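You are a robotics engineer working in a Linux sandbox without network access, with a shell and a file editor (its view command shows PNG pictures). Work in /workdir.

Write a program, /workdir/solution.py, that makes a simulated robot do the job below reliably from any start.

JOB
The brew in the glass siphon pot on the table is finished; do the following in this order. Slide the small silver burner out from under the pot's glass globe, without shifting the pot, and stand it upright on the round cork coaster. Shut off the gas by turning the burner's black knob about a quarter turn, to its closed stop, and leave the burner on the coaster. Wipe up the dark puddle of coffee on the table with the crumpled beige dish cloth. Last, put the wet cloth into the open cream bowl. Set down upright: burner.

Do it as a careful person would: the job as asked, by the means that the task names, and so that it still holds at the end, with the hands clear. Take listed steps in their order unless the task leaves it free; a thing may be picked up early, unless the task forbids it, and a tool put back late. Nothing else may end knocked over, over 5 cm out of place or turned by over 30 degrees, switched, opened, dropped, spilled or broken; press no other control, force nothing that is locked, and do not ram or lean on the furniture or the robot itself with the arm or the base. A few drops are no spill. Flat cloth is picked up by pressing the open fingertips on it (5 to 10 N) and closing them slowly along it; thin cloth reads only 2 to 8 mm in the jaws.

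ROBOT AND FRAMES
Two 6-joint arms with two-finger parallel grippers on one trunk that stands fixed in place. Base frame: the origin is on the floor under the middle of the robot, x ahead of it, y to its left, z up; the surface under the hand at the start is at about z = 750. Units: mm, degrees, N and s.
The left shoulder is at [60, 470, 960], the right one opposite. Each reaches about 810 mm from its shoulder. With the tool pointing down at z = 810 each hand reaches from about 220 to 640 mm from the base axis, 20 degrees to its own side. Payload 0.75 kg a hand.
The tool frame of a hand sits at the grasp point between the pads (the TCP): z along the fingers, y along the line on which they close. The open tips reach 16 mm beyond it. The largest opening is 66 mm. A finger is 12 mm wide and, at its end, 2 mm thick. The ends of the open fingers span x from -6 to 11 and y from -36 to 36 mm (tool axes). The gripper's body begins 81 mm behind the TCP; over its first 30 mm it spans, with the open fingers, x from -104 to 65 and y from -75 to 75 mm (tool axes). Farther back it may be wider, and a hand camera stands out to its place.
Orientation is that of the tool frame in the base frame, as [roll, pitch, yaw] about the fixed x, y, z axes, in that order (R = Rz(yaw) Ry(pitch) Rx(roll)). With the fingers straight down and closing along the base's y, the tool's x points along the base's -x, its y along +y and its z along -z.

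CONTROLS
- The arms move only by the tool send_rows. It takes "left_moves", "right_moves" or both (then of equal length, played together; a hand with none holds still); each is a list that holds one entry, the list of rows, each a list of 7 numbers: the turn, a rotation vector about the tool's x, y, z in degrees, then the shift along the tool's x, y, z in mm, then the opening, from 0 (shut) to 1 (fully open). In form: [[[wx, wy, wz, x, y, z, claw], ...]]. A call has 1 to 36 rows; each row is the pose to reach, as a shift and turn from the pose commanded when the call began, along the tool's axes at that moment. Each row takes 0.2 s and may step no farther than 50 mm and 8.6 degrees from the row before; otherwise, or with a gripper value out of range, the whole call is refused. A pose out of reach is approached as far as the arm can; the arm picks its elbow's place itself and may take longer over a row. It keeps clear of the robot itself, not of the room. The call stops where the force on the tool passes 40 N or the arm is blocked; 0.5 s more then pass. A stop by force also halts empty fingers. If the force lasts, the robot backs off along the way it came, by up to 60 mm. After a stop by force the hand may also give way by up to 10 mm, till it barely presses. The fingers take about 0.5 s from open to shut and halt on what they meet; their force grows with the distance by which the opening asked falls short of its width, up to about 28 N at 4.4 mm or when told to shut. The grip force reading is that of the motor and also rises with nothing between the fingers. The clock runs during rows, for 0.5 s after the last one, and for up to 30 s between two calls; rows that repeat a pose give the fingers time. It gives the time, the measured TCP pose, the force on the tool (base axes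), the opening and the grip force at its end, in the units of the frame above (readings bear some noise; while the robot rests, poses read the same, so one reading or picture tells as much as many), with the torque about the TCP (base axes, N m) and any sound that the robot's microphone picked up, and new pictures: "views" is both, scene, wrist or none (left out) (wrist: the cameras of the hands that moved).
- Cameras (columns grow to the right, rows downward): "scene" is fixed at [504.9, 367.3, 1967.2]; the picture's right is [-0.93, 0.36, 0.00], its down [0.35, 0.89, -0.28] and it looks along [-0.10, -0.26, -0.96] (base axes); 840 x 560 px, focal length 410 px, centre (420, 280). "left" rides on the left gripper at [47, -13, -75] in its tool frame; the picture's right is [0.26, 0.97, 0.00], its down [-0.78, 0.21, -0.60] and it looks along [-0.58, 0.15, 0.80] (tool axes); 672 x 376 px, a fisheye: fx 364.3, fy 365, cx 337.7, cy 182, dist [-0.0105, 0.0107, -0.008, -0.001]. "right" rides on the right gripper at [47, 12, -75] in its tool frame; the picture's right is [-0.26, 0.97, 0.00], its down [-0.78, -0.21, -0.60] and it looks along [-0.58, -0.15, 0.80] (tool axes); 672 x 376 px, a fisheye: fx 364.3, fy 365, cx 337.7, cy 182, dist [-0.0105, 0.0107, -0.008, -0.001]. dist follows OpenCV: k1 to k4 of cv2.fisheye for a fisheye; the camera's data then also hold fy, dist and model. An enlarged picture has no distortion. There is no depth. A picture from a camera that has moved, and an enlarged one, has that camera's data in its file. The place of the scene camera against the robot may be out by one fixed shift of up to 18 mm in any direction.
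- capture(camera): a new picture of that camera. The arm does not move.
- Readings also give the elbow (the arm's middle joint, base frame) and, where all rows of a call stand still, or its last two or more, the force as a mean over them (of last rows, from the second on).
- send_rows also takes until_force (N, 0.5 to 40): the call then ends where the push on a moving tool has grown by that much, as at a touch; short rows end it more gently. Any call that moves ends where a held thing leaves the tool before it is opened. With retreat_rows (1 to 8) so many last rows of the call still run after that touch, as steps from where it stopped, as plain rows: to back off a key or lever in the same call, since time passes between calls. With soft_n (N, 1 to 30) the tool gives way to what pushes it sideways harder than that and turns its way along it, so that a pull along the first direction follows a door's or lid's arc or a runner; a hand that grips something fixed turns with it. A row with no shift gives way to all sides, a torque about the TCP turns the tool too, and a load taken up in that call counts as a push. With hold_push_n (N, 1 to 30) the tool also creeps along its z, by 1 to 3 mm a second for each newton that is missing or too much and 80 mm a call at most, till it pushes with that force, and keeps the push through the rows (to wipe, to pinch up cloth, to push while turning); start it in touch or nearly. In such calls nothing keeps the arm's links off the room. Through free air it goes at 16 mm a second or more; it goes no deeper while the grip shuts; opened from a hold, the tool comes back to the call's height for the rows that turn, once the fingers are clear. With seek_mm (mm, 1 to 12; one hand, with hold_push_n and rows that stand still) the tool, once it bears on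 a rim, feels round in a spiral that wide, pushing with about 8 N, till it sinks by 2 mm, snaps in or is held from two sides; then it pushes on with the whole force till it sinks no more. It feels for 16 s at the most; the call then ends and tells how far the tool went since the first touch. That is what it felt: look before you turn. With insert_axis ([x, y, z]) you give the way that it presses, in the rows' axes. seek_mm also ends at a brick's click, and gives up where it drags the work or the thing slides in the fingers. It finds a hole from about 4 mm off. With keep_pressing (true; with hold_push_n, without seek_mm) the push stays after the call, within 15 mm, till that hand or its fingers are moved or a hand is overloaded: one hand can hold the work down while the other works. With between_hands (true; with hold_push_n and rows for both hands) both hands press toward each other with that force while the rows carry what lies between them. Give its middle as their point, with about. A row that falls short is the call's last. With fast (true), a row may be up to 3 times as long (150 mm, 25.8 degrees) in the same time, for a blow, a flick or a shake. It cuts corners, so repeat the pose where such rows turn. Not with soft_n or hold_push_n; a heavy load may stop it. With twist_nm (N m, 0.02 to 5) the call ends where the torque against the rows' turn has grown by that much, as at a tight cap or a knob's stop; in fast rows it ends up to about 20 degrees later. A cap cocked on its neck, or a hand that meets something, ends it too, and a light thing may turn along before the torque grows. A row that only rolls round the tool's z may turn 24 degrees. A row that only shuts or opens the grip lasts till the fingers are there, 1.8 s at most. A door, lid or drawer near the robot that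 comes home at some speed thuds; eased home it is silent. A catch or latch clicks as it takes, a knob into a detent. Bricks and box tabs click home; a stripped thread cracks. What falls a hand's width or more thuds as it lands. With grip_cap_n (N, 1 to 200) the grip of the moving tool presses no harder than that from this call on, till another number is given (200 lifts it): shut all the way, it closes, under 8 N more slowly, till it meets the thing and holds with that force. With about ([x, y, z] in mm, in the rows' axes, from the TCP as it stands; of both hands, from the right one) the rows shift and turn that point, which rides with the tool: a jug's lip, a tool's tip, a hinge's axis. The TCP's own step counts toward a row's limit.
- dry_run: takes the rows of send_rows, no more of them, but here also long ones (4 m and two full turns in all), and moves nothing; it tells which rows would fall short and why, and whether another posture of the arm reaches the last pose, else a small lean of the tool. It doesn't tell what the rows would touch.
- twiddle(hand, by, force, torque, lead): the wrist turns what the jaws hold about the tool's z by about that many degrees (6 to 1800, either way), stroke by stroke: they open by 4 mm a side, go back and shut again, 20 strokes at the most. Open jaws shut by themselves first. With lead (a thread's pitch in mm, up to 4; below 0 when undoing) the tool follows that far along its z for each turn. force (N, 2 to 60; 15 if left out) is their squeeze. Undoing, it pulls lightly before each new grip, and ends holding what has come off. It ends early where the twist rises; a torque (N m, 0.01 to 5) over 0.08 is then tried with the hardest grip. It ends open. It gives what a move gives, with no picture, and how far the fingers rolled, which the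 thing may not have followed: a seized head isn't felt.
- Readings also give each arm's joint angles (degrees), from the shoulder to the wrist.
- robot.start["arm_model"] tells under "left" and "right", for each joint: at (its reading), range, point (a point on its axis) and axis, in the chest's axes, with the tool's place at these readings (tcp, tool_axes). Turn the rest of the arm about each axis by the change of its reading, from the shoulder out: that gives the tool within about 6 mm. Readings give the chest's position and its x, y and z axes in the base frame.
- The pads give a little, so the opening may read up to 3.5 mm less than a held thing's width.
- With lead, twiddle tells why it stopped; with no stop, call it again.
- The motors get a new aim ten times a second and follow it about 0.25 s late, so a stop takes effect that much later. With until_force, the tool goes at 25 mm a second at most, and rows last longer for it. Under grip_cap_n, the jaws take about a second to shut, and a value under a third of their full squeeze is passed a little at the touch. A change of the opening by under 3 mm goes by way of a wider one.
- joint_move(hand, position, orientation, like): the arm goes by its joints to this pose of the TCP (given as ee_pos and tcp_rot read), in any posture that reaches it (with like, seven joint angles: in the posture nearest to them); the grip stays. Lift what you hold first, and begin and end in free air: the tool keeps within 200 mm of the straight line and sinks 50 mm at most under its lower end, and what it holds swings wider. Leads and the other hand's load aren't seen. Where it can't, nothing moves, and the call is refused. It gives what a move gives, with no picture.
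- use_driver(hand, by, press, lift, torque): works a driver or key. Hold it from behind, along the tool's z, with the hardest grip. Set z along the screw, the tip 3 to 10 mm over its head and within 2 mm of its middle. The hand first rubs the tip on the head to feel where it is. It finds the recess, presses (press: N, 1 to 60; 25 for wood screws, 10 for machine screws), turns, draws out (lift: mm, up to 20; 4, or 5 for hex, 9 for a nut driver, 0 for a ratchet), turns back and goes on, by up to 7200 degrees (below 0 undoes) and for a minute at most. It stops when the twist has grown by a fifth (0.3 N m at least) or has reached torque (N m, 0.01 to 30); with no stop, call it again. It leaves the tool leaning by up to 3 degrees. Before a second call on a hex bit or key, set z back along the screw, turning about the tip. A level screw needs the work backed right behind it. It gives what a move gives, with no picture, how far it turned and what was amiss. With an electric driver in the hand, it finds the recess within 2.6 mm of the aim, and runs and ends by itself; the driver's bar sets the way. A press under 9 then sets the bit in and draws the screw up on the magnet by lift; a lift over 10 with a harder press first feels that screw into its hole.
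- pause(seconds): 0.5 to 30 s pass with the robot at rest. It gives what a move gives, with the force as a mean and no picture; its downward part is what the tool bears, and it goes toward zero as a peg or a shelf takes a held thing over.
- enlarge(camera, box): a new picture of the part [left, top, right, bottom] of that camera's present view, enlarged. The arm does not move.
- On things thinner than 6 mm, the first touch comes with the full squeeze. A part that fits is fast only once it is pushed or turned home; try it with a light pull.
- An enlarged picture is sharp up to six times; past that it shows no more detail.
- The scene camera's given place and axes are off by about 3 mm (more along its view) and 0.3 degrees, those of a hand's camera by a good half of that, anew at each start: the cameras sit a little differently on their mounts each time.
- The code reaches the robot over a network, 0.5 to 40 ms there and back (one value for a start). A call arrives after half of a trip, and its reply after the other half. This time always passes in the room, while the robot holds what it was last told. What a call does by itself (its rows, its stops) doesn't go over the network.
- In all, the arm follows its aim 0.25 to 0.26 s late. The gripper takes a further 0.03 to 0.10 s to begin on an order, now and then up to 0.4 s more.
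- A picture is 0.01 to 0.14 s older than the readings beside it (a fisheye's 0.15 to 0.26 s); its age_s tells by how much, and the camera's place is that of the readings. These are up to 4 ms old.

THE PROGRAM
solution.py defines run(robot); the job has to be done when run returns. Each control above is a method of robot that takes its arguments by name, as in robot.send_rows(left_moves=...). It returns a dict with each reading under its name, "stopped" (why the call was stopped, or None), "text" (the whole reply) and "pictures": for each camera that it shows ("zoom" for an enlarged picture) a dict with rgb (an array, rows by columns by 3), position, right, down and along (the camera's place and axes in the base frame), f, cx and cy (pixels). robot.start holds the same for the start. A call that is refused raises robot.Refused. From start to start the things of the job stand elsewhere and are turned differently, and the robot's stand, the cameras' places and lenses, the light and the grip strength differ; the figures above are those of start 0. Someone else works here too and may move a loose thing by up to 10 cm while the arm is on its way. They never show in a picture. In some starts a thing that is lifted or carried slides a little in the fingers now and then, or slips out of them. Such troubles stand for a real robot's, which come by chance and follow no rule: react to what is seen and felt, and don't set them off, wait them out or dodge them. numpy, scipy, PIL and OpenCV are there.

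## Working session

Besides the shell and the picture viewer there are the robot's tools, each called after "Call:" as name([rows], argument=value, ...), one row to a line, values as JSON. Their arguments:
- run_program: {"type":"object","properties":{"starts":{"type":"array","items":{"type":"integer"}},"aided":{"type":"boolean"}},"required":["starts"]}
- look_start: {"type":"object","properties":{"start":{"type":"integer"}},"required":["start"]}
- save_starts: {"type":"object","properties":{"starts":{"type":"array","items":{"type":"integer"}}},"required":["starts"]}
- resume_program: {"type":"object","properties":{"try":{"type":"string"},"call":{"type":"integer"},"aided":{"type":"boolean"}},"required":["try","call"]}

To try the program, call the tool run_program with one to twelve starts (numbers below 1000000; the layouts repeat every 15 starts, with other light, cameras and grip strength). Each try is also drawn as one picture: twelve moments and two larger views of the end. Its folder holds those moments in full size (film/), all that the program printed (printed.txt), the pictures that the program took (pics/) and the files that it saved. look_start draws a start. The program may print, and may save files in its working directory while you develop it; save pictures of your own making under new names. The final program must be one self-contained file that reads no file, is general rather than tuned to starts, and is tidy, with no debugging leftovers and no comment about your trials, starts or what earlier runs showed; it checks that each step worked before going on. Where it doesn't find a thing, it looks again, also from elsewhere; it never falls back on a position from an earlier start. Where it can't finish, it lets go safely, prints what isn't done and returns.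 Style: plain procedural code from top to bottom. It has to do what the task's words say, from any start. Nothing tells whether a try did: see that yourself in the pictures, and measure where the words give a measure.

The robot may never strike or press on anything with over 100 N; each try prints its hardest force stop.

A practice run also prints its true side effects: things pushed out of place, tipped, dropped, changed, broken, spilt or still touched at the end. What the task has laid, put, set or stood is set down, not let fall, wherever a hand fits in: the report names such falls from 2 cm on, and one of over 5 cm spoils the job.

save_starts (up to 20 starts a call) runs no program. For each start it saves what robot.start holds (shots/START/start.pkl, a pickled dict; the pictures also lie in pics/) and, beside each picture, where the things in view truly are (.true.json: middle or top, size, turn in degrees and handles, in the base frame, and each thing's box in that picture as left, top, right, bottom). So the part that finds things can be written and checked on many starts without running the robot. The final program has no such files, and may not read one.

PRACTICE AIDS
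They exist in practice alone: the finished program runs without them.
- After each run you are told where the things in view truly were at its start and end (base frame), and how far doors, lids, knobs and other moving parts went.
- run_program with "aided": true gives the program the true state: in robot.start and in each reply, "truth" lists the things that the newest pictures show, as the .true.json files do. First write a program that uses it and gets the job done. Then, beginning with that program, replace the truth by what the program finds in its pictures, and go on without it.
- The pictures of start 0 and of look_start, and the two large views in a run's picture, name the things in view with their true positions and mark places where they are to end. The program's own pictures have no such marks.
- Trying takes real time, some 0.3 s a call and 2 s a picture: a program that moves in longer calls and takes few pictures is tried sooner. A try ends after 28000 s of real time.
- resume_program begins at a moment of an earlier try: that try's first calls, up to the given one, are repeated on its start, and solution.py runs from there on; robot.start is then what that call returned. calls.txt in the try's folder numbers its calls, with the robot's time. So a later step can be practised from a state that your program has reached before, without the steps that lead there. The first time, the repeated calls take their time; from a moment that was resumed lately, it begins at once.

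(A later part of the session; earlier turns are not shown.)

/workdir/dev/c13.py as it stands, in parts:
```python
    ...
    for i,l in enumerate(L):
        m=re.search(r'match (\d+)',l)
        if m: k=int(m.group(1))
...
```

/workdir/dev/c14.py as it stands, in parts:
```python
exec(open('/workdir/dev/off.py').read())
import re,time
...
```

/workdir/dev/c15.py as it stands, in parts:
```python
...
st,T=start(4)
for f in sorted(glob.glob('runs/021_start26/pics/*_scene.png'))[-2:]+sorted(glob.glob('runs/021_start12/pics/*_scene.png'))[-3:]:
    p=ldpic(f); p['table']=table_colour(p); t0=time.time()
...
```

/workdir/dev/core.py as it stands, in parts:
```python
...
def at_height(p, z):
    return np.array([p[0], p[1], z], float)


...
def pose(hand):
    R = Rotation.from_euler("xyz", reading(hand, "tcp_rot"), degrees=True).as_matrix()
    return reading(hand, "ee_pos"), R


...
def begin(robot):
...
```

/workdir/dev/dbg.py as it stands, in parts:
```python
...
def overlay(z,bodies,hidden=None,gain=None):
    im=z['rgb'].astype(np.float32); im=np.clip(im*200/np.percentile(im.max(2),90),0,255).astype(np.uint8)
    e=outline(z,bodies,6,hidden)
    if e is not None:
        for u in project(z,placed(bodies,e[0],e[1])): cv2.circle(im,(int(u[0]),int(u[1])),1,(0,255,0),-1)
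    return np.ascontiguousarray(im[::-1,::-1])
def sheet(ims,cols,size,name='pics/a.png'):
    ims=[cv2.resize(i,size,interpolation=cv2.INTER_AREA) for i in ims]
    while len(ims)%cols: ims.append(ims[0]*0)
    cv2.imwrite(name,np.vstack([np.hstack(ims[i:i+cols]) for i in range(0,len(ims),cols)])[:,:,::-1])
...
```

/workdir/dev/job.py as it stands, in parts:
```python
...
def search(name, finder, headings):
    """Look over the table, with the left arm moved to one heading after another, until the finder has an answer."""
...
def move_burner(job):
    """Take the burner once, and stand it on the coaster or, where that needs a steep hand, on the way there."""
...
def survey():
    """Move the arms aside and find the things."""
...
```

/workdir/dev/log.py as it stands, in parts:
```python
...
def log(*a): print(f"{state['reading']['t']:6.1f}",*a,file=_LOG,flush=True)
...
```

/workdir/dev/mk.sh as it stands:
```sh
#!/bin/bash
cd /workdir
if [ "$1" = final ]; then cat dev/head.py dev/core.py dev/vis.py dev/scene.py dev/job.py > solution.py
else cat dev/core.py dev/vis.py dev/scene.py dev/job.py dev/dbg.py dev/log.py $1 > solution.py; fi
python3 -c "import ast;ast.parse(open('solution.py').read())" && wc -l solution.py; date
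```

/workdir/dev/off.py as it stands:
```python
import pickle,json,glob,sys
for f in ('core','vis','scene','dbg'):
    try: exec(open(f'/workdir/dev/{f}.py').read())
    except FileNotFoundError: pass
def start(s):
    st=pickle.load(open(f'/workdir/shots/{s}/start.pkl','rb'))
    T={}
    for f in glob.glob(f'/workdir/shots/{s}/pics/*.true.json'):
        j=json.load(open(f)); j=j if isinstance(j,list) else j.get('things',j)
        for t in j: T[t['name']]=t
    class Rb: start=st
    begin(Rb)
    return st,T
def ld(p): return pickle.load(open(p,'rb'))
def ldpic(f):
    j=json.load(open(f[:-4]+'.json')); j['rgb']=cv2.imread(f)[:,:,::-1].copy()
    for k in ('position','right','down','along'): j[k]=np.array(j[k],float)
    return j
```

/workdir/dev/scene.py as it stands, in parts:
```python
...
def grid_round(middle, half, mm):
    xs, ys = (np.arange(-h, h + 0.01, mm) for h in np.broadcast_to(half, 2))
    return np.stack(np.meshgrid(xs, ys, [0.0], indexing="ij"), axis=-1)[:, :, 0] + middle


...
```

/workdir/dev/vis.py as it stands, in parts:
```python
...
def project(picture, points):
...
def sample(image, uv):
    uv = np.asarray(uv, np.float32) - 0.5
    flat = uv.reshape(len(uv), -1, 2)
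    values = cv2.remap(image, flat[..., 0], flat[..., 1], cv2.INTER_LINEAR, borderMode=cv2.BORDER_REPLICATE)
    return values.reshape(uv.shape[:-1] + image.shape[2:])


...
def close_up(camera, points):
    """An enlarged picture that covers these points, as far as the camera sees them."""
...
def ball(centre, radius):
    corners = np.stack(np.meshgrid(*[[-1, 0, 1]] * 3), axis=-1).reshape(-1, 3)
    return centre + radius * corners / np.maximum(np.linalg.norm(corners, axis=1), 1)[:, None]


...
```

Call:
run_program(starts=[4,26,6,7,9,10])

```text
start 4: the program ran to its end; ended at 345 s after 222 calls; force stops 0; side effects: none; picture: runs/022_start4/film.png
truly, at the start (base frame, mm): butane burner middle [530.0, 80.0, 792.0], turned -180.0 degrees; coaster middle [312.0, 4.0, 753.0], turned -138.0 degrees; beige dish cloth middle [496.0, 439.0, 761.0], its own corners [[521.0, 416.0, 753.0], [459.0, 305.0, 754.0], [369.0, 523.0, 754.0], [605.0, 538.0, 755.0]], 68% lying open; cream waste bowl middle [358.0, 684.0, 784.0], turned 120.0 degrees; glass brewing chamber middle [530.0, 80.0, 979.0], turned 180.0 degrees; paper towel middle [421.0, -183.0, 753.0], its own corners [[538.0, -154.0, 752.0], [342.0, -105.0, 760.0], [311.0, -215.0, 751.0], [514.0, -265.0, 751.0]], 93% lying open; smoked plastic grounds cup middle [259.0, -271.0, 778.0], turned 172.0 degrees; black chamber stand middle [438.0, -214.0, 786.0], turned -180.0 degrees; igniter button middle [530.0, 47.0, 795.0], slid to -0.0 (shut 0.0, open 4.0); bamboo stirring paddle middle [477.0, -196.0, 772.0], turned 142.0 degrees; glass siphon pot middle [554.0, 80.0, 850.0], turned 180.0 degrees; black coffee scoop middle [370.0, -280.0, 756.0], turned 142.0 degrees
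truly, at the end (base frame, mm): butane burner middle [310.0, -7.0, 798.0], turned 178.0 degrees; coaster middle [311.0, -7.0, 753.0], turned -140.0 degrees; beige dish cloth middle [356.0, 686.0, 789.0], its own corners [[370.0, 681.0, 761.0], [326.0, 678.0, 762.0], [304.0, 648.0, 817.0], [371.0, 703.0, 761.0]], 16% lying open; cream waste bowl middle [358.0, 684.0, 784.0], turned 120.0 degrees; black coffee scoop middle [370.0, -280.0, 756.0], turned 142.0 degrees; black chamber stand middle [438.0, -214.0, 786.0], turned -180.0 degrees; bamboo stirring paddle middle [477.0, -196.0, 772.0], turned 142.0 degrees; smoked plastic grounds cup middle [259.0, -271.0, 778.0], turned 172.0 degrees; paper towel middle [421.0, -183.0, 753.0], its own corners [[538.0, -154.0, 752.0], [342.0, -105.0, 760.0], [311.0, -215.0, 751.0], [514.0, -265.0, 751.0]], 93% lying open; glass brewing chamber middle [530.0, 80.0, 979.0], turned 180.0 degrees
truly, parts that move: igniter button slides from 0 (shut) to 4 (open) mm: -0 at the start, -0 to -0 on the way, -0 at the end; gas knob turns from 0 (shut) to 120 (open) degrees: 90 at the start, -0 to 90 on the way, -0 at the end
The job is done.

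start 26: the program ran to its end; ended at 350 s after 220 calls; force stops 0; side effects: none; picture: runs/022_start26/film.png
truly, at the start (base frame, mm): butane burner middle [530.0, 30.0, 792.0], turned -180.0 degrees; coaster middle [221.0, -117.0, 753.0], turned -28.0 degrees; gas knob middle [530.0, 67.0, 789.0], turned to 90.0 degrees (shut 0.0, open 120.0); beige dish cloth middle [496.0, 389.0, 761.0], its own corners [[521.0, 366.0, 753.0], [459.0, 255.0, 754.0], [369.0, 473.0, 754.0], [605.0, 488.0, 755.0]], 68% lying open; cream waste bowl middle [272.0, 542.0, 784.0], turned 65.0 degrees; glass brewing chamber middle [530.0, 30.0, 979.0], turned 180.0 degrees; igniter button middle [530.0, -3.0, 795.0], slid to -0.0 (shut 0.0, open 4.0); glass siphon pot middle [554.0, 30.0, 850.0], turned 180.0 degrees; paper towel middle [421.0, -233.0, 753.0], its own corners [[538.0, -204.0, 752.0], [342.0, -155.0, 760.0], [311.0, -265.0, 751.0], [514.0, -315.0, 751.0]], 93% lying open; bamboo stirring paddle middle [477.0, -246.0, 772.0], turned 142.0 degrees; black chamber stand middle [438.0, -264.0, 786.0], turned -180.0 degrees; black coffee scoop middle [370.0, -330.0, 756.0], turned 142.0 degrees; smoked plastic grounds cup middle [259.0, -321.0, 778.0], turned 172.0 degrees
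truly, at the end (base frame, mm): butane burner middle [224.0, -124.0, 798.0], turned 144.0 degrees; coaster middle [217.0, -122.0, 753.0], turned -31.0 degrees; beige dish cloth middle [271.0, 528.0, 791.0], its own corners [[288.0, 540.0, 761.0], [240.0, 538.0, 760.0], [248.0, 506.0, 772.0], [272.0, 567.0, 760.0]], 17% lying open; cream waste bowl middle [272.0, 542.0, 784.0], turned 66.0 degrees; black chamber stand middle [438.0, -264.0, 786.0], turned -180.0 degrees; black coffee scoop middle [370.0, -330.0, 756.0], turned 142.0 degrees; bamboo stirring paddle middle [477.0, -246.0, 772.0], turned 142.0 degrees; paper towel middle [421.0, -233.0, 753.0], its own corners [[538.0, -204.0, 752.0], [342.0, -155.0, 760.0], [311.0, -265.0, 751.0], [514.0, -315.0, 751.0]], 93% lying open; smoked plastic grounds cup middle [259.0, -321.0, 778.0], turned 172.0 degrees; glass brewing chamber middle [530.0, 30.0, 979.0], turned 180.0 degrees
truly, parts that move: gas knob turns from 0 (shut) to 120 (open) degrees: 90 at the start, 0 to 90 on the way, -0 at the end; igniter button slides from 0 (shut) to 4 (open) mm: -0 at the start, -0 to -0 on the way, -0 at the end
The job is done.

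start 6: the program ran to its end; ended at 376 s after 239 calls; force stops 0; side effects: none; picture: runs/022_start6/film.png
truly, at the start (base frame, mm): butane burner middle [580.0, -20.0, 792.0], turned 180.0 degrees; coaster middle [262.0, -116.0, 753.0], turned -44.0 degrees; gas knob middle [580.0, 17.0, 789.0], turned to 90.0 degrees (shut 0.0, open 120.0); beige dish cloth middle [546.0, 338.0, 761.0], its own corners [[571.0, 316.0, 753.0], [510.0, 205.0, 754.0], [419.0, 423.0, 754.0], [655.0, 437.0, 755.0]], 68% lying open; cream waste bowl middle [264.0, 542.0, 784.0], turned 2.0 degrees; glass brewing chamber middle [580.0, -20.0, 979.0], turned 180.0 degrees; igniter button middle [580.0, -53.0, 795.0], slid to -0.0 (shut 0.0, open 4.0); glass siphon pot middle [604.0, -20.0, 850.0], turned 180.0 degrees; paper towel middle [471.0, -284.0, 753.0], its own corners [[588.0, -254.0, 752.0], [392.0, -205.0, 760.0], [360.0, -315.0, 751.0], [564.0, -365.0, 751.0]], 93% lying open; black chamber stand middle [488.0, -314.0, 786.0], turned 180.0 degrees; smoked plastic grounds cup middle [309.0, -371.0, 778.0], turned 172.0 degrees; bamboo stirring paddle middle [527.0, -296.0, 772.0], turned 142.0 degrees; black coffee scoop middle [420.0, -380.0, 756.0], turned 142.0 degrees
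truly, at the end (base frame, mm): butane burner middle [256.0, -127.0, 798.0], turned 151.0 degrees; coaster middle [255.0, -128.0, 753.0], turned -44.0 degrees; beige dish cloth middle [262.0, 549.0, 792.0], its own corners [[274.0, 574.0, 762.0], [236.0, 562.0, 762.0], [252.0, 533.0, 760.0], [264.0, 564.0, 761.0]], 18% lying open; cream waste bowl middle [263.0, 544.0, 784.0], turned 2.0 degrees; black coffee scoop middle [420.0, -380.0, 756.0], turned 142.0 degrees; black chamber stand middle [488.0, -314.0, 786.0], turned 180.0 degrees; bamboo stirring paddle middle [527.0, -296.0, 772.0], turned 142.0 degrees; smoked plastic grounds cup middle [309.0, -371.0, 778.0], turned 172.0 degrees; paper towel middle [471.0, -284.0, 753.0], its own corners [[588.0, -254.0, 752.0], [392.0, -205.0, 760.0], [360.0, -315.0, 751.0], [564.0, -365.0, 751.0]], 93% lying open; glass brewing chamber middle [580.0, -20.0, 979.0], turned 180.0 degrees
truly, parts that move: gas knob turns from 0 (shut) to 120 (open) degrees: 90 at the start, 0 to 90 on the way, 0 at the end; igniter button slides from 0 (shut) to 4 (open) mm: -0 at the start, -0 to -0 on the way, -0 at the end
The job is done.

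start 7: the program ran to its end; ended at 354 s after 237 calls; force stops 0; side effects: none; picture: runs/022_start7/film.png
truly, at the start (base frame, mm): butane burner middle [580.0, 30.0, 792.0], turned 180.0 degrees; coaster middle [438.0, -20.0, 753.0], turned 125.0 degrees; gas knob middle [580.0, 67.0, 789.0], turned to 90.0 degrees (shut 0.0, open 120.0); beige dish cloth middle [546.0, 388.0, 761.0], its own corners [[572.0, 366.0, 753.0], [510.0, 255.0, 754.0], [419.0, 473.0, 754.0], [655.0, 487.0, 755.0]], 68% lying open; cream waste bowl middle [259.0, 548.0, 784.0], turned 75.0 degrees; glass brewing chamber middle [580.0, 30.0, 979.0], turned 180.0 degrees; smoked plastic grounds cup middle [309.0, -321.0, 778.0], turned 172.0 degrees; paper towel middle [471.0, -234.0, 753.0], its own corners [[588.0, -204.0, 752.0], [392.0, -155.0, 760.0], [360.0, -265.0, 751.0], [564.0, -315.0, 751.0]], 93% lying open; black coffee scoop middle [420.0, -330.0, 756.0], turned 142.0 degrees; black chamber stand middle [488.0, -264.0, 786.0], turned 180.0 degrees; bamboo stirring paddle middle [527.0, -246.0, 772.0], turned 142.0 degrees; igniter button middle [580.0, -3.0, 795.0], slid to -0.0 (shut 0.0, open 4.0); glass siphon pot middle [604.0, 30.0, 850.0], turned 180.0 degrees
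truly, at the end (base frame, mm): butane burner middle [449.0, -25.0, 798.0], turned -144.0 degrees; coaster middle [448.0, -27.0, 753.0], turned 124.0 degrees; beige dish cloth middle [261.0, 541.0, 790.0], its own corners [[277.0, 528.0, 760.0], [247.0, 522.0, 760.0], [234.0, 566.0, 768.0], [279.0, 568.0, 761.0]], 17% lying open; cream waste bowl middle [259.0, 548.0, 784.0], turned 75.0 degrees; black coffee scoop middle [420.0, -330.0, 756.0], turned 142.0 degrees; black chamber stand middle [488.0, -264.0, 786.0], turned 180.0 degrees; smoked plastic grounds cup middle [309.0, -321.0, 778.0], turned 172.0 degrees; bamboo stirring paddle middle [527.0, -246.0, 772.0], turned 142.0 degrees; paper towel middle [471.0, -234.0, 753.0], its own corners [[588.0, -204.0, 752.0], [392.0, -155.0, 760.0], [360.0, -265.0, 751.0], [564.0, -315.0, 751.0]], 93% lying open
truly, parts that move: gas knob turns from 0 (shut) to 120 (open) degrees: 90 at the start, -0 to 90 on the way, 0 at the end; igniter button slides from 0 (shut) to 4 (open) mm: -0 at the start, -0 to -0 on the way, -0 at the end
The job is done.

start 9: the program ran to its end; ended at 352 s after 221 calls; force stops 0; side effects: none; picture: runs/022_start9/film.png
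truly, at the start (base frame, mm): butane burner middle [530.0, 30.0, 792.0], turned 180.0 degrees; coaster middle [276.0, -69.0, 753.0], turned -69.0 degrees; gas knob middle [530.0, 67.0, 789.0], turned to 90.0 degrees (shut 0.0, open 120.0); beige dish cloth middle [496.0, 388.0, 761.0], its own corners [[522.0, 366.0, 753.0], [460.0, 255.0, 754.0], [369.0, 473.0, 754.0], [605.0, 487.0, 755.0]], 68% lying open; cream waste bowl middle [293.0, 630.0, 784.0], turned -152.0 degrees; glass brewing chamber middle [530.0, 30.0, 979.0], turned 180.0 degrees; glass siphon pot middle [554.0, 30.0, 850.0], turned 180.0 degrees; igniter button middle [530.0, -3.0, 795.0], slid to -0.0 (shut 0.0, open 4.0); paper towel middle [421.0, -234.0, 753.0], its own corners [[538.0, -204.0, 752.0], [342.0, -155.0, 760.0], [310.0, -265.0, 751.0], [514.0, -315.0, 751.0]], 93% lying open; bamboo stirring paddle middle [477.0, -246.0, 772.0], turned 142.0 degrees; black chamber stand middle [438.0, -264.0, 786.0], turned 180.0 degrees; black coffee scoop middle [370.0, -330.0, 756.0], turned 142.0 degrees; smoked plastic grounds cup middle [259.0, -321.0, 778.0], turned 172.0 degrees
truly, at the end (base frame, mm): butane burner middle [264.0, -87.0, 798.0], turned 155.0 degrees; coaster middle [266.0, -83.0, 753.0], turned -68.0 degrees; beige dish cloth middle [295.0, 637.0, 791.0], its own corners [[307.0, 658.0, 761.0], [262.0, 650.0, 766.0], [283.0, 586.0, 773.0], [293.0, 677.0, 774.0]], 19% lying open; cream waste bowl middle [293.0, 630.0, 784.0], turned -152.0 degrees; black chamber stand middle [438.0, -264.0, 786.0], turned 180.0 degrees; black coffee scoop middle [370.0, -330.0, 756.0], turned 142.0 degrees; bamboo stirring paddle middle [477.0, -246.0, 772.0], turned 142.0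 degrees; paper towel middle [421.0, -234.0, 753.0], its own corners [[538.0, -204.0, 752.0], [342.0, -155.0, 760.0], [310.0, -265.0, 751.0], [514.0, -315.0, 751.0]], 93% lying open; smoked plastic grounds cup middle [259.0, -321.0, 778.0], turned 172.0 degrees; glass brewing chamber middle [530.0, 30.0, 979.0], turned 180.0 degrees
truly, parts that move: gas knob turns from 0 (shut) to 120 (open) degrees: 90 at the start, -0 to 90 on the way, -0 at the end; igniter button slides from 0 (shut) to 4 (open) mm: -0 at the start, -0 to -0 on the way, -0 at the end
The job is done.

start 10: the program ran to its end; ended at 338 s after 212 calls; force stops 0; side effects: none; picture: runs/022_start10/film.png
truly, at the start (base frame, mm): butane burner middle [580.0, 30.0, 792.0], turned 180.0 degrees; coaster middle [421.0, -68.0, 753.0], turned 53.0 degrees; gas knob middle [580.0, 67.0, 789.0], turned to 90.0 degrees (shut 0.0, open 120.0); beige dish cloth middle [546.0, 388.0, 761.0], its own corners [[572.0, 366.0, 753.0], [510.0, 255.0, 754.0], [419.0, 473.0, 754.0], [655.0, 487.0, 755.0]], 68% lying open; cream waste bowl middle [286.0, 642.0, 784.0], turned 120.0 degrees; glass brewing chamber middle [580.0, 30.0, 979.0], turned 180.0 degrees; smoked plastic grounds cup middle [309.0, -321.0, 778.0], turned 172.0 degrees; paper towel middle [471.0, -234.0, 753.0], its own corners [[588.0, -204.0, 752.0], [392.0, -155.0, 760.0], [360.0, -265.0, 751.0], [564.0, -315.0, 751.0]], 93% lying open; black coffee scoop middle [420.0, -330.0, 756.0], turned 142.0 degrees; black chamber stand middle [488.0, -264.0, 786.0], turned 180.0 degrees; igniter button middle [580.0, -3.0, 795.0], slid to -0.0 (shut 0.0, open 4.0); bamboo stirring paddle middle [527.0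, -246.0, 772.0], turned 142.0 degrees; glass siphon pot middle [604.0, 30.0, 850.0], turned 180.0 degrees
truly, at the end (base frame, mm): butane burner middle [425.0, -67.0, 798.0], turned -143.0 degrees; coaster middle [423.0, -70.0, 753.0], turned 55.0 degrees; beige dish cloth middle [290.0, 643.0, 791.0], its own corners [[302.0, 639.0, 761.0], [254.0, 630.0, 764.0], [277.0, 619.0, 760.0], [302.0, 695.0, 783.0]], 18% lying open; cream waste bowl middle [286.0, 642.0, 784.0], turned 120.0 degrees; black coffee scoop middle [420.0, -330.0, 756.0], turned 142.0 degrees; black chamber stand middle [488.0, -264.0, 786.0], turned 180.0 degrees; smoked plastic grounds cup middle [309.0, -321.0, 778.0], turned 172.0 degrees; bamboo stirring paddle middle [527.0, -246.0, 772.0], turned 142.0 degrees; paper towel middle [471.0, -234.0, 753.0], its own corners [[588.0, -204.0, 752.0], [392.0, -155.0, 760.0], [360.0, -265.0, 751.0], [564.0, -315.0, 751.0]], 93% lying open
truly, parts that move: gas knob turns from 0 (shut) to 120 (open) degrees: 90 at the start, -0 to 90 on the way, 0 at the end; igniter button slides from 0 (shut) to 4 (open) mm: -0 at the start, -0 to -0 on the way, -0 at the end
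The job is done.
```

```bash
cd /workdir; cat > dev/sum.py <<'E'
import sys,re,glob
for run in sorted(glob.glob('/workdir/runs/'+sys.argv[1]+'*')):
    print('==',run.split('/')[-1]); out=[]
    for l in open(run+'/log.txt'):
        t=l[:6].strip().split('.')[0]; r=l[7:].strip()
        v=r.split('->')[-1].strip()
        v=re.sub(r'\[\d+\.\ds\]','',v); v=re.sub(r'\.\d(?!\d)','',v); v=re.sub(r'\. ',' ',v); v=re.sub(r'\s+',' ',v).replace('[ ','[').replace(' ]',']').strip()
        for k,s in (('burner_in','B'),('coaster_in','C'),('way_to_pinch','way'),('knob_angle','K'),('stroke_rolls','rolls'),('patch_shift','ps'),('stains_in','st'),('pinch_cloth','pinch'),('wipe_over','wipe'),('lower_into_bowl','bowl'),('cloth_share','share'),('find_burner','FB'),('close_knob','ck')):
            if r.startswith(k):
                if k=='stains_in': v='/'.join(re.findall(r'<\((\d+), 3\)',v)) or v[:30]
                if k in('coaster_in','burner_in') and len(sys.argv)<3: continue
                out.append(f'{t}:{s}{v}')
        if r.startswith('grasp_burner') and v.startswith('None'): out.append(t+':NOGRASP')
        if r.startswith(('SHORT','STOPPED','SOUND')): out.append(t+':'+r[:8]+r[-60:])
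        if r.startswith('grip r 0.00') : out.append(t+':grip'+r.split()[4])
        m=re.search(r'^match \d+ reach (\d+) q (\S+)',r)
        if m and float(m.group(2))<0.48: out.append(f'{t}:q{m.group(2)}')
    print(' '.join(out))
E
python3 dev/sum.py 022 full | cut -c1-1500
```

```text
== 022_start10
6:C([429 -79 756.] 0.68) 6:C([430 -78 756.] 0.76) 6:way(32.68 8) 10:q0.41 35:grip24.8 43:STOPPED ng left the tool; the commanded pose is now the measured one 50:B([542 20 750] -1.19 0.73) 50:C([622 -9 756] 0.05) 50:way(35.45 8) 54:q0.26 54:B([542 19 750] -0.56 0.71) 82:grip25.2 87:C([434 -80 756.] 0.05) 94:B([432 -72 766] 32.53 0.66) 94:C([431 -78 756.] 0.30) 98:B([429 -78 766] 34.03 0.66) 98:C([430 -78 756.] 0.36) 114:B([431 -75 756] 34.05 0.90) 114:C([430 -77 756] 0.47) 128:K(91.50 0.61) 128:rolls(-28.00 28.00) 149:K(34.50 0.61) 149:rolls(-26.25 26.25) 173:K(-1.50 0.60) 173:ckTrue 181:B([433 -77 756] 37.05 0.89) 181:C([432 -80 756] 0.48) 184:share0.00 187:ps([-7 9 0] 0.99) 192:ps([-3 3 0.] 0.90) 222:pinchTrue 263:wipeTrue 266:st624 300:wipeTrue 304:st([] []) 335:bowlTrue 338:share0.93
== 022_start26
6:C([228 -124 756.] 0.66) 6:C([227 -125 756.] 0.73) 6:way(35.50 8) 41:grip25.2 54:C([229 -123 756.] 0.15) 71:B([393 -42 750] -21.40 0.86) 71:C([390 -48 756] 0.01) 71:way(108.04 45) 78:B([394 -42 750] -23.59 0.85) 100:grip25.0 102:C([227 -125 756.] 0.68) 106:B([233 -126 766] -31.50 0.61) 106:C([228 -124 756.] 0.27) 117:B([233 -125 756] -33.29 0.82) 117:C([227 -123 756] 0.27) 133:K(90.00 0.70) 133:rolls(-28.00 28.00) 163:K(33.00 0.64) 163:rolls(-25.50 25.50) 189:K(1.50 0.59) 189:ckTrue 198:B([229 -133 756] -36.29 0.80) 198:C([224 -129 756] 0.24) 200:share0.00 204:ps([-13 12 0] 0.97) 209:ps([-1 -7 0] 0.88) 234:pinchTrue 274:wipeTrue 277:st387 313:wipeTrue 316:st([] []) 347:bowlTrue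 350:share0.82
== 022_start4
5:C([318 -1 756.] 0.71) 5:C([316 0 756.] 0.75) 5:way(36.00 8) 25:grip25.0 38:C([314 6 756.] 0.18) 59:B([422 -21 750] -25.49 0.81) 59:C([347 -14 756] 0.03) 59:way(93.08 45) 65:B([423 -21 750] -23.19 0.79) 82:grip29.6 84:C([318 0 756.] 0.73) 87:B([320 1 766] -0.44 0.73) 87:C([315 1 756.] 0.33) 91:B([314 1 765] 2.56 0.77) 91:C([316 0 756.] 0.39) 105:B([315 1 756] -0.18 0.94) 105:C([316 0 756] 0.44) 119:K(90.00 0.61) 119:rolls(-28.00 28.00) 136:q0.47 155:K(33.00 0.63) 155:rolls(-25.50 25.50) 182:K(-1.50 0.58) 182:ckTrue 190:B([314 -11 756] -0.18 0.91) 190:C([314 -10 756] 0.42) 192:share0.00 196:ps([-12 3 0.] 0.94) 200:ps([-3 -12 0.] 0.92) 223:pinchTrue 265:wipeTrue 268:st221 308:wipeTrue 311:st([] []) 342:bowlTrue 344:share0.87
== 022_start6
5:C([261 -130 756.] 0.70) 5:C([259 -129 756.] 0.76) 5:way(30.17 8) 32:grip25.1 44:C([259 -127 756.] 0.46) 47:STOPPED ng left the tool; the commanded pose is now the measured one 53:B([470 -43 750] -2.03 0.72) 53:C([473 -45 756] 0.02) 53:way(36.08 8) 56:B([471 -41 750] -2.54 0.87) 76:grip24.8 78:C([259 -129 756.] 0.69) 98:B([436 -102 750] -23.47 0.83) 98:C([440 -109 756] 0.02) 98:way(100.33 45) 104:B([436 -102 750] -22.57 0.82) 130:grip25.1 132:C([259 -129 756.] 0.69) 137:B([261 -126 767] -22.54 0.69) 137:C([259 -129 756.] 0.44) 139:B([258 -128 767] -25.54 0.68) 139:C([259 -129 756.] 0.38) 155:B([261 -126 756] -28.80 0.87) 155:C([259 -128 756] 0.50) 170:K(90.00 0.61) 170:rolls(-28.00 28.00) 190:K(34.50 0.65) 190:rolls(-26.25 26.25) 212:K(1.50 0.53) 212:ckTrue 220:B([252 -140 756] -27.30 0.83) 220:C([251 -141 756] 0.44) 222:share0.01 226:ps([-4 16 0] 0.97) 231:ps([-9 -12 0.] 0.95) 255:pinchTrue 295:wipeTrue 299:st1027 339:wipeTrue 342:st([] []) 373:bowlTrue 376:share0.93
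== 022_start7
6:C([444 -31 756.] 0.72) 6:C([442 -32 756.] 0.75) 6:way(32.73 8) 36:grip24.8 49:C([434 -34 756.] 0.08) 52:B([451 -31 766] 35.77 0.70) 52:C([444 -32 756.] 0.34) 55:B([443 -31 767] 37.27 0.70) 55:C([443 -33 756.] 0.41) 69:B([444 -30 756] 37.59 0.85) 69:C([445 -32 756] 0.49) 83:K(91.50 0.57) 83:rolls(-28.00 28.00) 112:ckFalse 121:B([446 -36 756] 36.09 0.84) 121:C([446 -37 756] 0.45) 133:K(90.00 0.66) 133:rolls(-28.00 28.00) 168:K(33.00 0.64) 168:rolls(-25.50 25.50) 194:K(1.50 0.57) 194:ckTrue 203:B([453 -38 756] 36.09 0.83) 203:C([452 -39 756] 0.48) 205:share0.00 209:ps([-6 16 0] 0.96) 213:ps([-9 -3 0.] 0.93) 238:pinchTrue 278:wipeTrue 282:st995 316:wipeTrue 319:st22 351:bowlTrue 354:share0.85
== 022_start9
6:C([261 -82 756.] 0.69) 6:C([261 -81 756.] 0.76) 6:way(35.00 8) 24:grip24.8 37:C([259 -81 756.] 0.15) 55:B([380 -46 750] -22.21 0.86) 55:C([342 -55 756] 0.01) 55:way(108.66 45) 62:B([380 -46 750] -21.22 0.86) 77:grip25.2 79:C([263 -81 756.] 0.69) 83:B([263 -78 768] -22.34 0.73) 83:C([261 -81 756.] 0.42) 86:B([259 -83 766] -23.84 0.73) 86:C([261 -81 756.] 0.42) 98:B([258 -83 756] -25.02 0.86) 98:C([261 -79 756] 0.45) 109:q0.33 109:q0.35 115:q0.30 115:q0.30 126:B([258 -83 756] -25.02 0.86) 126:C([261 -79 756] 0.44) 134:q0.33 134:q0.43 140:K(90.00 0.63) 140:rolls(-28.00 28.00) 171:K(36.00 0.59) 171:rolls(-27.00 27.00) 191:K(0.00 0.53) 191:ckTrue 199:B([247 -99 756] -25.02 0.85) 199:C([251 -94 756] 0.46) 201:share0.01 205:ps([4 17 0.] 0.88) 209:ps([-4 -15 0] 0.86) 233:pinchTrue 275:wipeTrue 278:st721 315:wipeTrue 318:st([] []) 349:bowlTrue 352:share0.95
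```

```bash
cd /workdir; cat > dev/ends.py <<'E'
exec(open('/workdir/dev/off.py').read())
ims=[]
for run in sorted(glob.glob('/workdir/runs/'+sys.argv[1]+'*')):
    fs=sorted(glob.glob(run+'/pics/*_scene.png')); a,b=ldpic(fs[0]),ldpic(fs[-1])
    s=int(run.split('start')[1])%15; st,T=start(s)
    pot=at_height(T['glass brewing chamber']['centre'],750); bowl=at_height(T['cream waste bowl']['centre'],810); site=pot+[-226,268,0]
    zs=[ldpic(f) for f in sorted(glob.glob(run+'/pics/*_zoom.png'))]
    zs=[z for z in zs if z['position'][2]>1500 and np.linalg.norm(project(z,site)-[420,280])<110]
    def top(p,c,r):
        im=sample(p['rgb'],project(p,grid_round(c,r,r/100.)))[::-1,::-1].astype(np.float32)
        return np.ascontiguousarray(np.clip(im*1.25,0,255).astype(np.uint8))
    row=[top(zs[-1] if zs else b,site,110),top(b,bowl,130)]
    cv2.putText(row[0],run.split('start')[1],(4,18),0,0.6,(255,255,255),2); ims+=row
sheet(ims,6,(230,230),'/workdir/pics/a.png')
E
python3 dev/ends.py 022
```

```text
(no output)
```

View /workdir/pics/a.png

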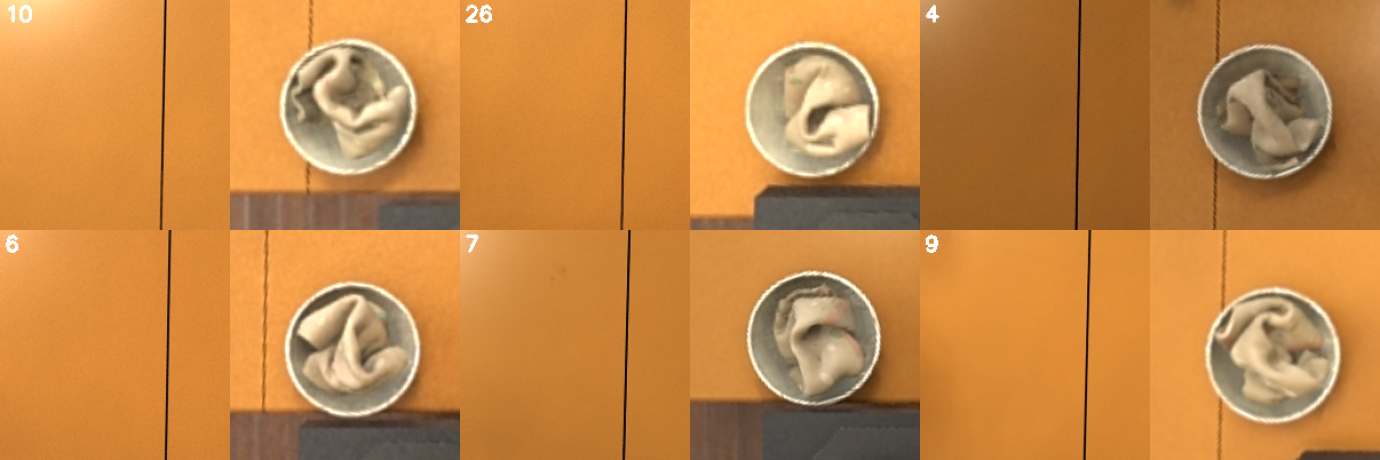

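```bash
cd /workdir; awk '$1>105 && $1<196' runs/022_start9/log.txt | grep -v "pic " | cut -c1-150; echo; awk '$1>30 && $1<47' runs/022_start10/log.txt | grep -v "pic " | cut -c1-150;  echo; awk '$1>42 && $1<50' runs/022_start6/log.txt | grep -v "pic " | cut -c1-150
```

```text
 105.3   swing l [204.  75. 980.] q [ 70.  -1. 146.   0. -44.  -0.]
 107.8   steer l [326.  60. 930.] err [0.5 0.6 0. ] F [-13.   8.   1.] op 66.0 j5 -67 L [ 0.   0.1 -0.1  0. ] 
 109.5   steer l [326.  60. 847.] err [ 0.3 -0.4 -0. ] F [-9.  8.  6.] op 66.0 j5 -64 L [ 0.   0.2 -0.1  0. ] 
 109.5 match 9 reach 36 q 0.33 [300.1 -69.7 772.8] [  0.4   7.3 -19.5] moved [41.5 13.5 16.8]
 109.5 match 10 reach 46 q 0.35 [318.3 -74.2 771.5] [  0.1   0.8 -16.2] moved [59.7  9.  15.5]
 115.0   steer l [331.  75. 853.] err [ 0.2  0.7 -3.2] F [10. -7. -9.] op 66.0 j5 -62 L [-0.4  0.2 -0.1  0.1] 
 115.0 match 11 reach 36 q 0.30 [293.9 -72.8 770.1] [ -1.7   4.7 -31.9] moved [35.3 10.4 14.1]
 115.0 match 12 reach 46 q 0.30 [308.9 -68.5 771.8] [  0.2   5.1 -28.4] moved [50.3 14.7 15.8]
 115.0 reach_for_knob  -> None [7.9s]
 120.2   steer l [331.  75. 880.] err [-0.6  1.3 -0.7] F [11. -8. -8.] op 66.0 j5 -63 L [-0.3  0.2 -0.1 -0.1] 
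 122.8   steer l [204.  75. 980.] err [ 0.8  0.4 -2.3] F [  6. -12.  -8.] op 66.0 j5 -45 L [-0.4  0.2 -0.1 -0.1] 
 126.1   swing l [ 116.  155. 1060.] q [80. -6. 99.  0. 89. -0.]
 126.1 park_left (-80) -> None 
 126.1 burner_in  -> ([258.6 -83.2 756. ] -25.02 0.86) 
 126.1 coaster_in  -> ([261.6 -79.2 756. ] 0.44) 
 130.4   swing l [204.  75. 980.] q [ 70.  -1. 146.   0. -45.  -0.]
 133.0   steer l [326.  60. 930.] err [-0.9  0.9 -0.4] F [-12.   7.   1.] op 66.0 j5 -67 L [-0.4  0.1  0.  -0.1] 
 134.7   steer l [326.  60. 847.] err [-0.4 -0.4  0.2] F [-11.   8.   7.] op 66.0 j5 -64 L [-0.4  0.2  0.  -0.1] 
 134.7 match 13 reach 36 q 0.33 [305.2 -76.5 769. ] [ -0.9   0.9 -20.5] moved [46.6  6.7 13. ]
 134.7 match 14 reach 46 q 0.43 [318.9 -73.1 771.4] [ -1.7   0.7 -18.6] moved [60.3 10.1 15.4]
 134.7 reach_for_knob  -> ({..} [318.9 -73.1 771.4] R[ -1.7   0.7 -18.6]) [3.9s]
 140.6   steer l [347.   8. 830.] err [-0.5 -0.7 -0.9] F [-10.  10.   7.] op 53.0 j5 -59 L [-0.4  0.4 -0.2 -0.1] 
 140.6 match 15 reach 6 q 0.66 [313.6 -71.9 771.3] [ -0.5   2.6 -17.8] moved [-5.3  1.2 -0.1]
 140.6 knob_angle  -> (90.00 0.63) 
 140.6 stroke_rolls  -> (-28.00 28.00) 
 146.5   steer l [339. -12. 822.] err [ 0.5 -0.7  0.7] F [ 8. -6. -9.] op 36.0 j5 -69 L [-0.4  0.3 -0.2  0.1] 
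 146.5 match 16 reach 6 q 0.70 [309.  -73.7 773.4] [ -0.5   2.8 -18.3] moved [-4.6 -1.8  2.1]
 148.9   steer l [330. -29. 818.] err [ 0.3 -0.4  0.2] F [-12.  13.   7.] op 36.0 j5 -68 L [-0.4  0.1 -0.   0.1] 
 148.9 match 17 reach 6 q 0.63 [307.1 -73.  772.2] [ -0.7   2.9 -18. ] moved [-1.8  0.6 -1.2]
 153.9   steer l [328. -28. 817.] err [-0.6 -0.1 -0.3] F [2. 0. 4.] op 36.0 j5 -68 L [-0.3  0.3  0.  -0.3] 
 153.9 match 18 reach 6 q 0.64 [306.1 -76.7 773. ] [ -2.2   3.4 -18.7] moved [-1.  -3.7  0.8]
 157.4   steer l [328. -31. 816.] err [-0.  -0.  -0.7] F [-13.  11.   7.] op 36.0 j5 -70 L [-0.3 -0.1  0.  -0.3] 
 157.4 match 19 reach 6 q 0.57 [306.  -76.7 773. ] [ -2.    3.3 -18.9] moved [-0.2  0.1  0.1]
 161.6   grip l 0.00 op 16.0 5.8 [328.7 -30.4 815. ]
 168.0   grip l 0.55 op 36.0 0.0 [320.8 -28.7 817.9]
 169.3   steer l [327. -14. 823.] err [ 1.1 -1.3  2.3] F [  8. -10. -11.] op 36.0 j5 -53 L [-0.5 -0.1  0.   0. ] 
 169.3 turn_knob  -> ({..} [306.  -76.7 773. ] R[ -2.    3.3 -18.9]) [3.7s]
 171.4   steer l [337.   4. 830.] err [-0.1 -0.8  0.5] F [-12.   9.   6.] op 53.0 j5 -60 L [-0.5  0.1 -0.   0. ] 
 171.4 match 20 reach 6 q 0.69 [307.3 -81.5 771.2] [ -0.3   2.8 -16.2] moved [ 1.4 -4.9 -1.8]
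 171.4 knob_angle  -> (36.00 0.59) 
 171.4 stroke_rolls  -> (-27.00 27.00) 
 174.9   steer l [331. -22. 822.] err [-0.7  0.4  0.3] F [-12.  11.   7.] op 37.1 j5 -66 L [-0.5 -0.1  0.1  0. ] 
 174.9 match 21 reach 6 q 0.69 [302.4 -82.7 772.7] [ -0.3   3.1 -16.6] moved [-5.  -1.2  1.5]
 177.2   steer l [322. -37. 818.] err [-0.6 -0.1 -0.3] F [-10.  12.   6.] op 37.1 j5 -66 L [-0.5 -0.2 -0.   0. ] 
 177.2 match 22 reach 6 q 0.62 [300.6 -82.4 771.6] [ -0.6   3.1 -16.2] moved [-1.8  0.3 -1.1]
 181.5   grip l 0.00 op 16.0 5.7 [322.3 -39.  818.3]
 187.9   grip l 0.55 op 36.0 0.1 [312.9 -34.3 816.3]
 189.2   steer l [318. -20. 823.] err [0.4 0.9 0.6] F [  8. -12. -10.] op 36.0 j5 -49 L [-0.5 -0.2 -0.   0. ] 
 189.2 turn_knob  -> ({..} [300.6 -82.4 771.6] R[ -0.6   3.1 -16.2]) [1.9s]
 191.1   steer l [327.  -2. 831.] err [ 0.9 -1.7  0.6] F [-11.   8.   6.] op 53.0 j5 -56 L [-0.5  0.1 -0.1  0. ] 
 191.1 match 23 reach 6 q 0.71 [303.2 -87.6 770.1] [ -0.3   3.1 -17.3] moved [ 2.6 -5.2 -1.5]
 191.1 knob_angle  -> (0.00 0.53) 
 191.1 close_knob  -> True [9.2s]
 193.9   steer l [345.  49. 880.] err [-0.2  0.   0.4] F [ 11. -10.  -9.] op 53.0 j5 -59 L [-0.4  0.1 -0.1 -0.1] 

  30.3   steer r [560.  52. 824.] err [-0.4  0.2 -0.5] F [ 14.  17. -13.] op 66.1 j5 -35 L [-0.3  0.   0.   0.1] 
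  30.3 match 5 reach 6 q 0.68 [568.9  51.4 748.2] [-2.7 -1.4  5.6] moved [-1.4 -2.2 -0.5]
  35.1   grip r 0.00 op 24.8 19.4 [559.   52.2 824.3]
  35.1 grasp_burner  -> [568.9  51.4 748.2] [6.4s]
  36.5   steer r [555.  52. 826.] err [-0.7  0.2 -2.2] F [ 16.  18. -10.] op 24.8 j5 -35 L [-0.3  0.   0.   0. ] 
  37.8   steer r [550.  52. 827.] err [-0.1 -1.2 -1.1] F [ 17.  19. -11.] op 24.8 j5 -36 L [-0.3  0.   0.  -0.1] 
  39.2   steer r [543.  52. 828.] err [ 0.6 -0.6 -1.1] F [ 18.  20. -17.] op 24.8 j5 -37 L [-0.4  0.   0.  -0.1] 
  40.9   steer r [529.  52. 830.] err [-0.1  1.3  0. ] F [ 16.  18. -18.] op 24.8 j5 -39 L [-0.5  0.   0.   0.2] 
  42.7   steer r [515.  52. 835.] err [0.8 0.8 8.6] F [ 13.  16. -12.] op 26.6 j5 -41 L [0.1 0.  0.  0.1] 
  43.8 STOPPED send_rows stopped in row 4 (right hand): the held thing left the tool; the commanded pose is now the measured one
  44.6   swing r [512.  53. 846.] q [ 56.  57.  75.  37. -41. -30.]
  44.6   steer r [499.  52. 839.] err [13.3  1.2  5.1] F [-0. -1.  7.] op 0.0 j5 -41 L [0.1 0.  0.  0.1] STOP
  44.6 slide_out  -> False 
  46.3   grip r 0.65 op 43.0 0.1 [516.9  49.6 849.4]

  44.9   steer r [468.  -9. 836.] err [ 0.5 -0.3  0. ] F [ 10.  11. -15.] op 25.1 j5 -50 L [-0.3 -0.2 -0.  -0. ] 
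  44.9 slide_out  -> True 
  44.9 coaster_in  -> ([ 259. -127.  756.] 0.46) 
  47.3 STOPPED send_rows stopped in row 9 (right hand): the held thing left the tool; the commanded pose is now the measured one
  48.0   swing r [439. -54. 844.] q [ 63.  45. 104.  58. -60. -24.]
  48.0   steer r [428. -71. 836.] err [11.8 16.2  4.4] F [ 1. -2.  5.] op 0.0 j5 -60 L [-0.3 -0.2 -0.  -0. ] STOP
  48.0 bring_aside  -> False 
  49.8   grip r 0.65 op 42.8 0.1 [439.3 -55.5 838.2]
```

```bash
cd /workdir; python3 - <<'E'
exec(open('/workdir/dev/off.py').read())
import re
ks=[int(m.group(1)) for l in open('runs/022_start9/log.txt') for m in [re.search(r'match (\d+)',l)] if m and 105<float(l[:6])<196]
print(ks); ims=[]
for k in [ks[0],ks[2],ks[5],ks[6],ks[8],ks[-2]]:
    d=ld(f'runs/022_start9/see{k}.pkl'); im=overlay(d['z'],d['b'],d['hid']); cv2.putText(im,'%d %.2f'%(k,d['q']),(5,30),0,1,(255,255,0),2); ims.append(im)
sheet(ims,3,(520,390),'pics/a.png')
E
```

```text
[9, 10, 11, 12, 13, 14, 15, 16, 17, 18, 19, 20, 21, 22, 23]
```

View /workdir/pics/a.png

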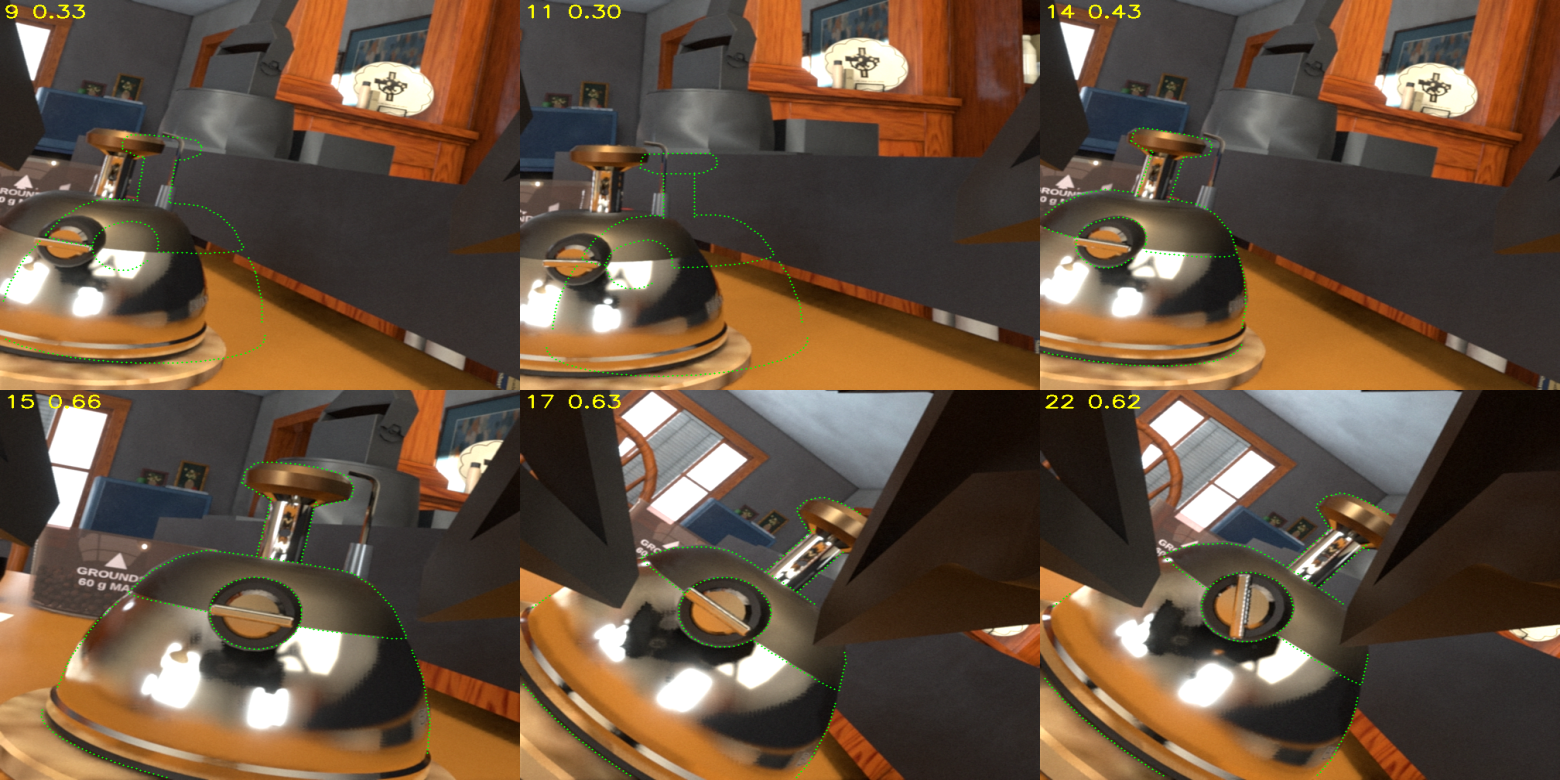

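```bash
cd /workdir; cat > dev/x2.py <<'E'
_cb=carry_burner; _K=[0]
def carry_burner(load,foot,yaw,**o):
    r=_cb(load,foot,yaw,**o); _K[0]+=1
    p,R=pose('right'); z=close_up('right',ball(p+R@[15,0,10],38)); cv2.imwrite('h%02d.png'%_K[0],z['rgb'][::-1,::-1,::-1]); return r
def run(robot):
    begin(robot); job=survey(); move_burner(job)
E
dev/mk.sh dev/x2.py
```

```text
1536 solution.py
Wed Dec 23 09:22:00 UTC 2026
```

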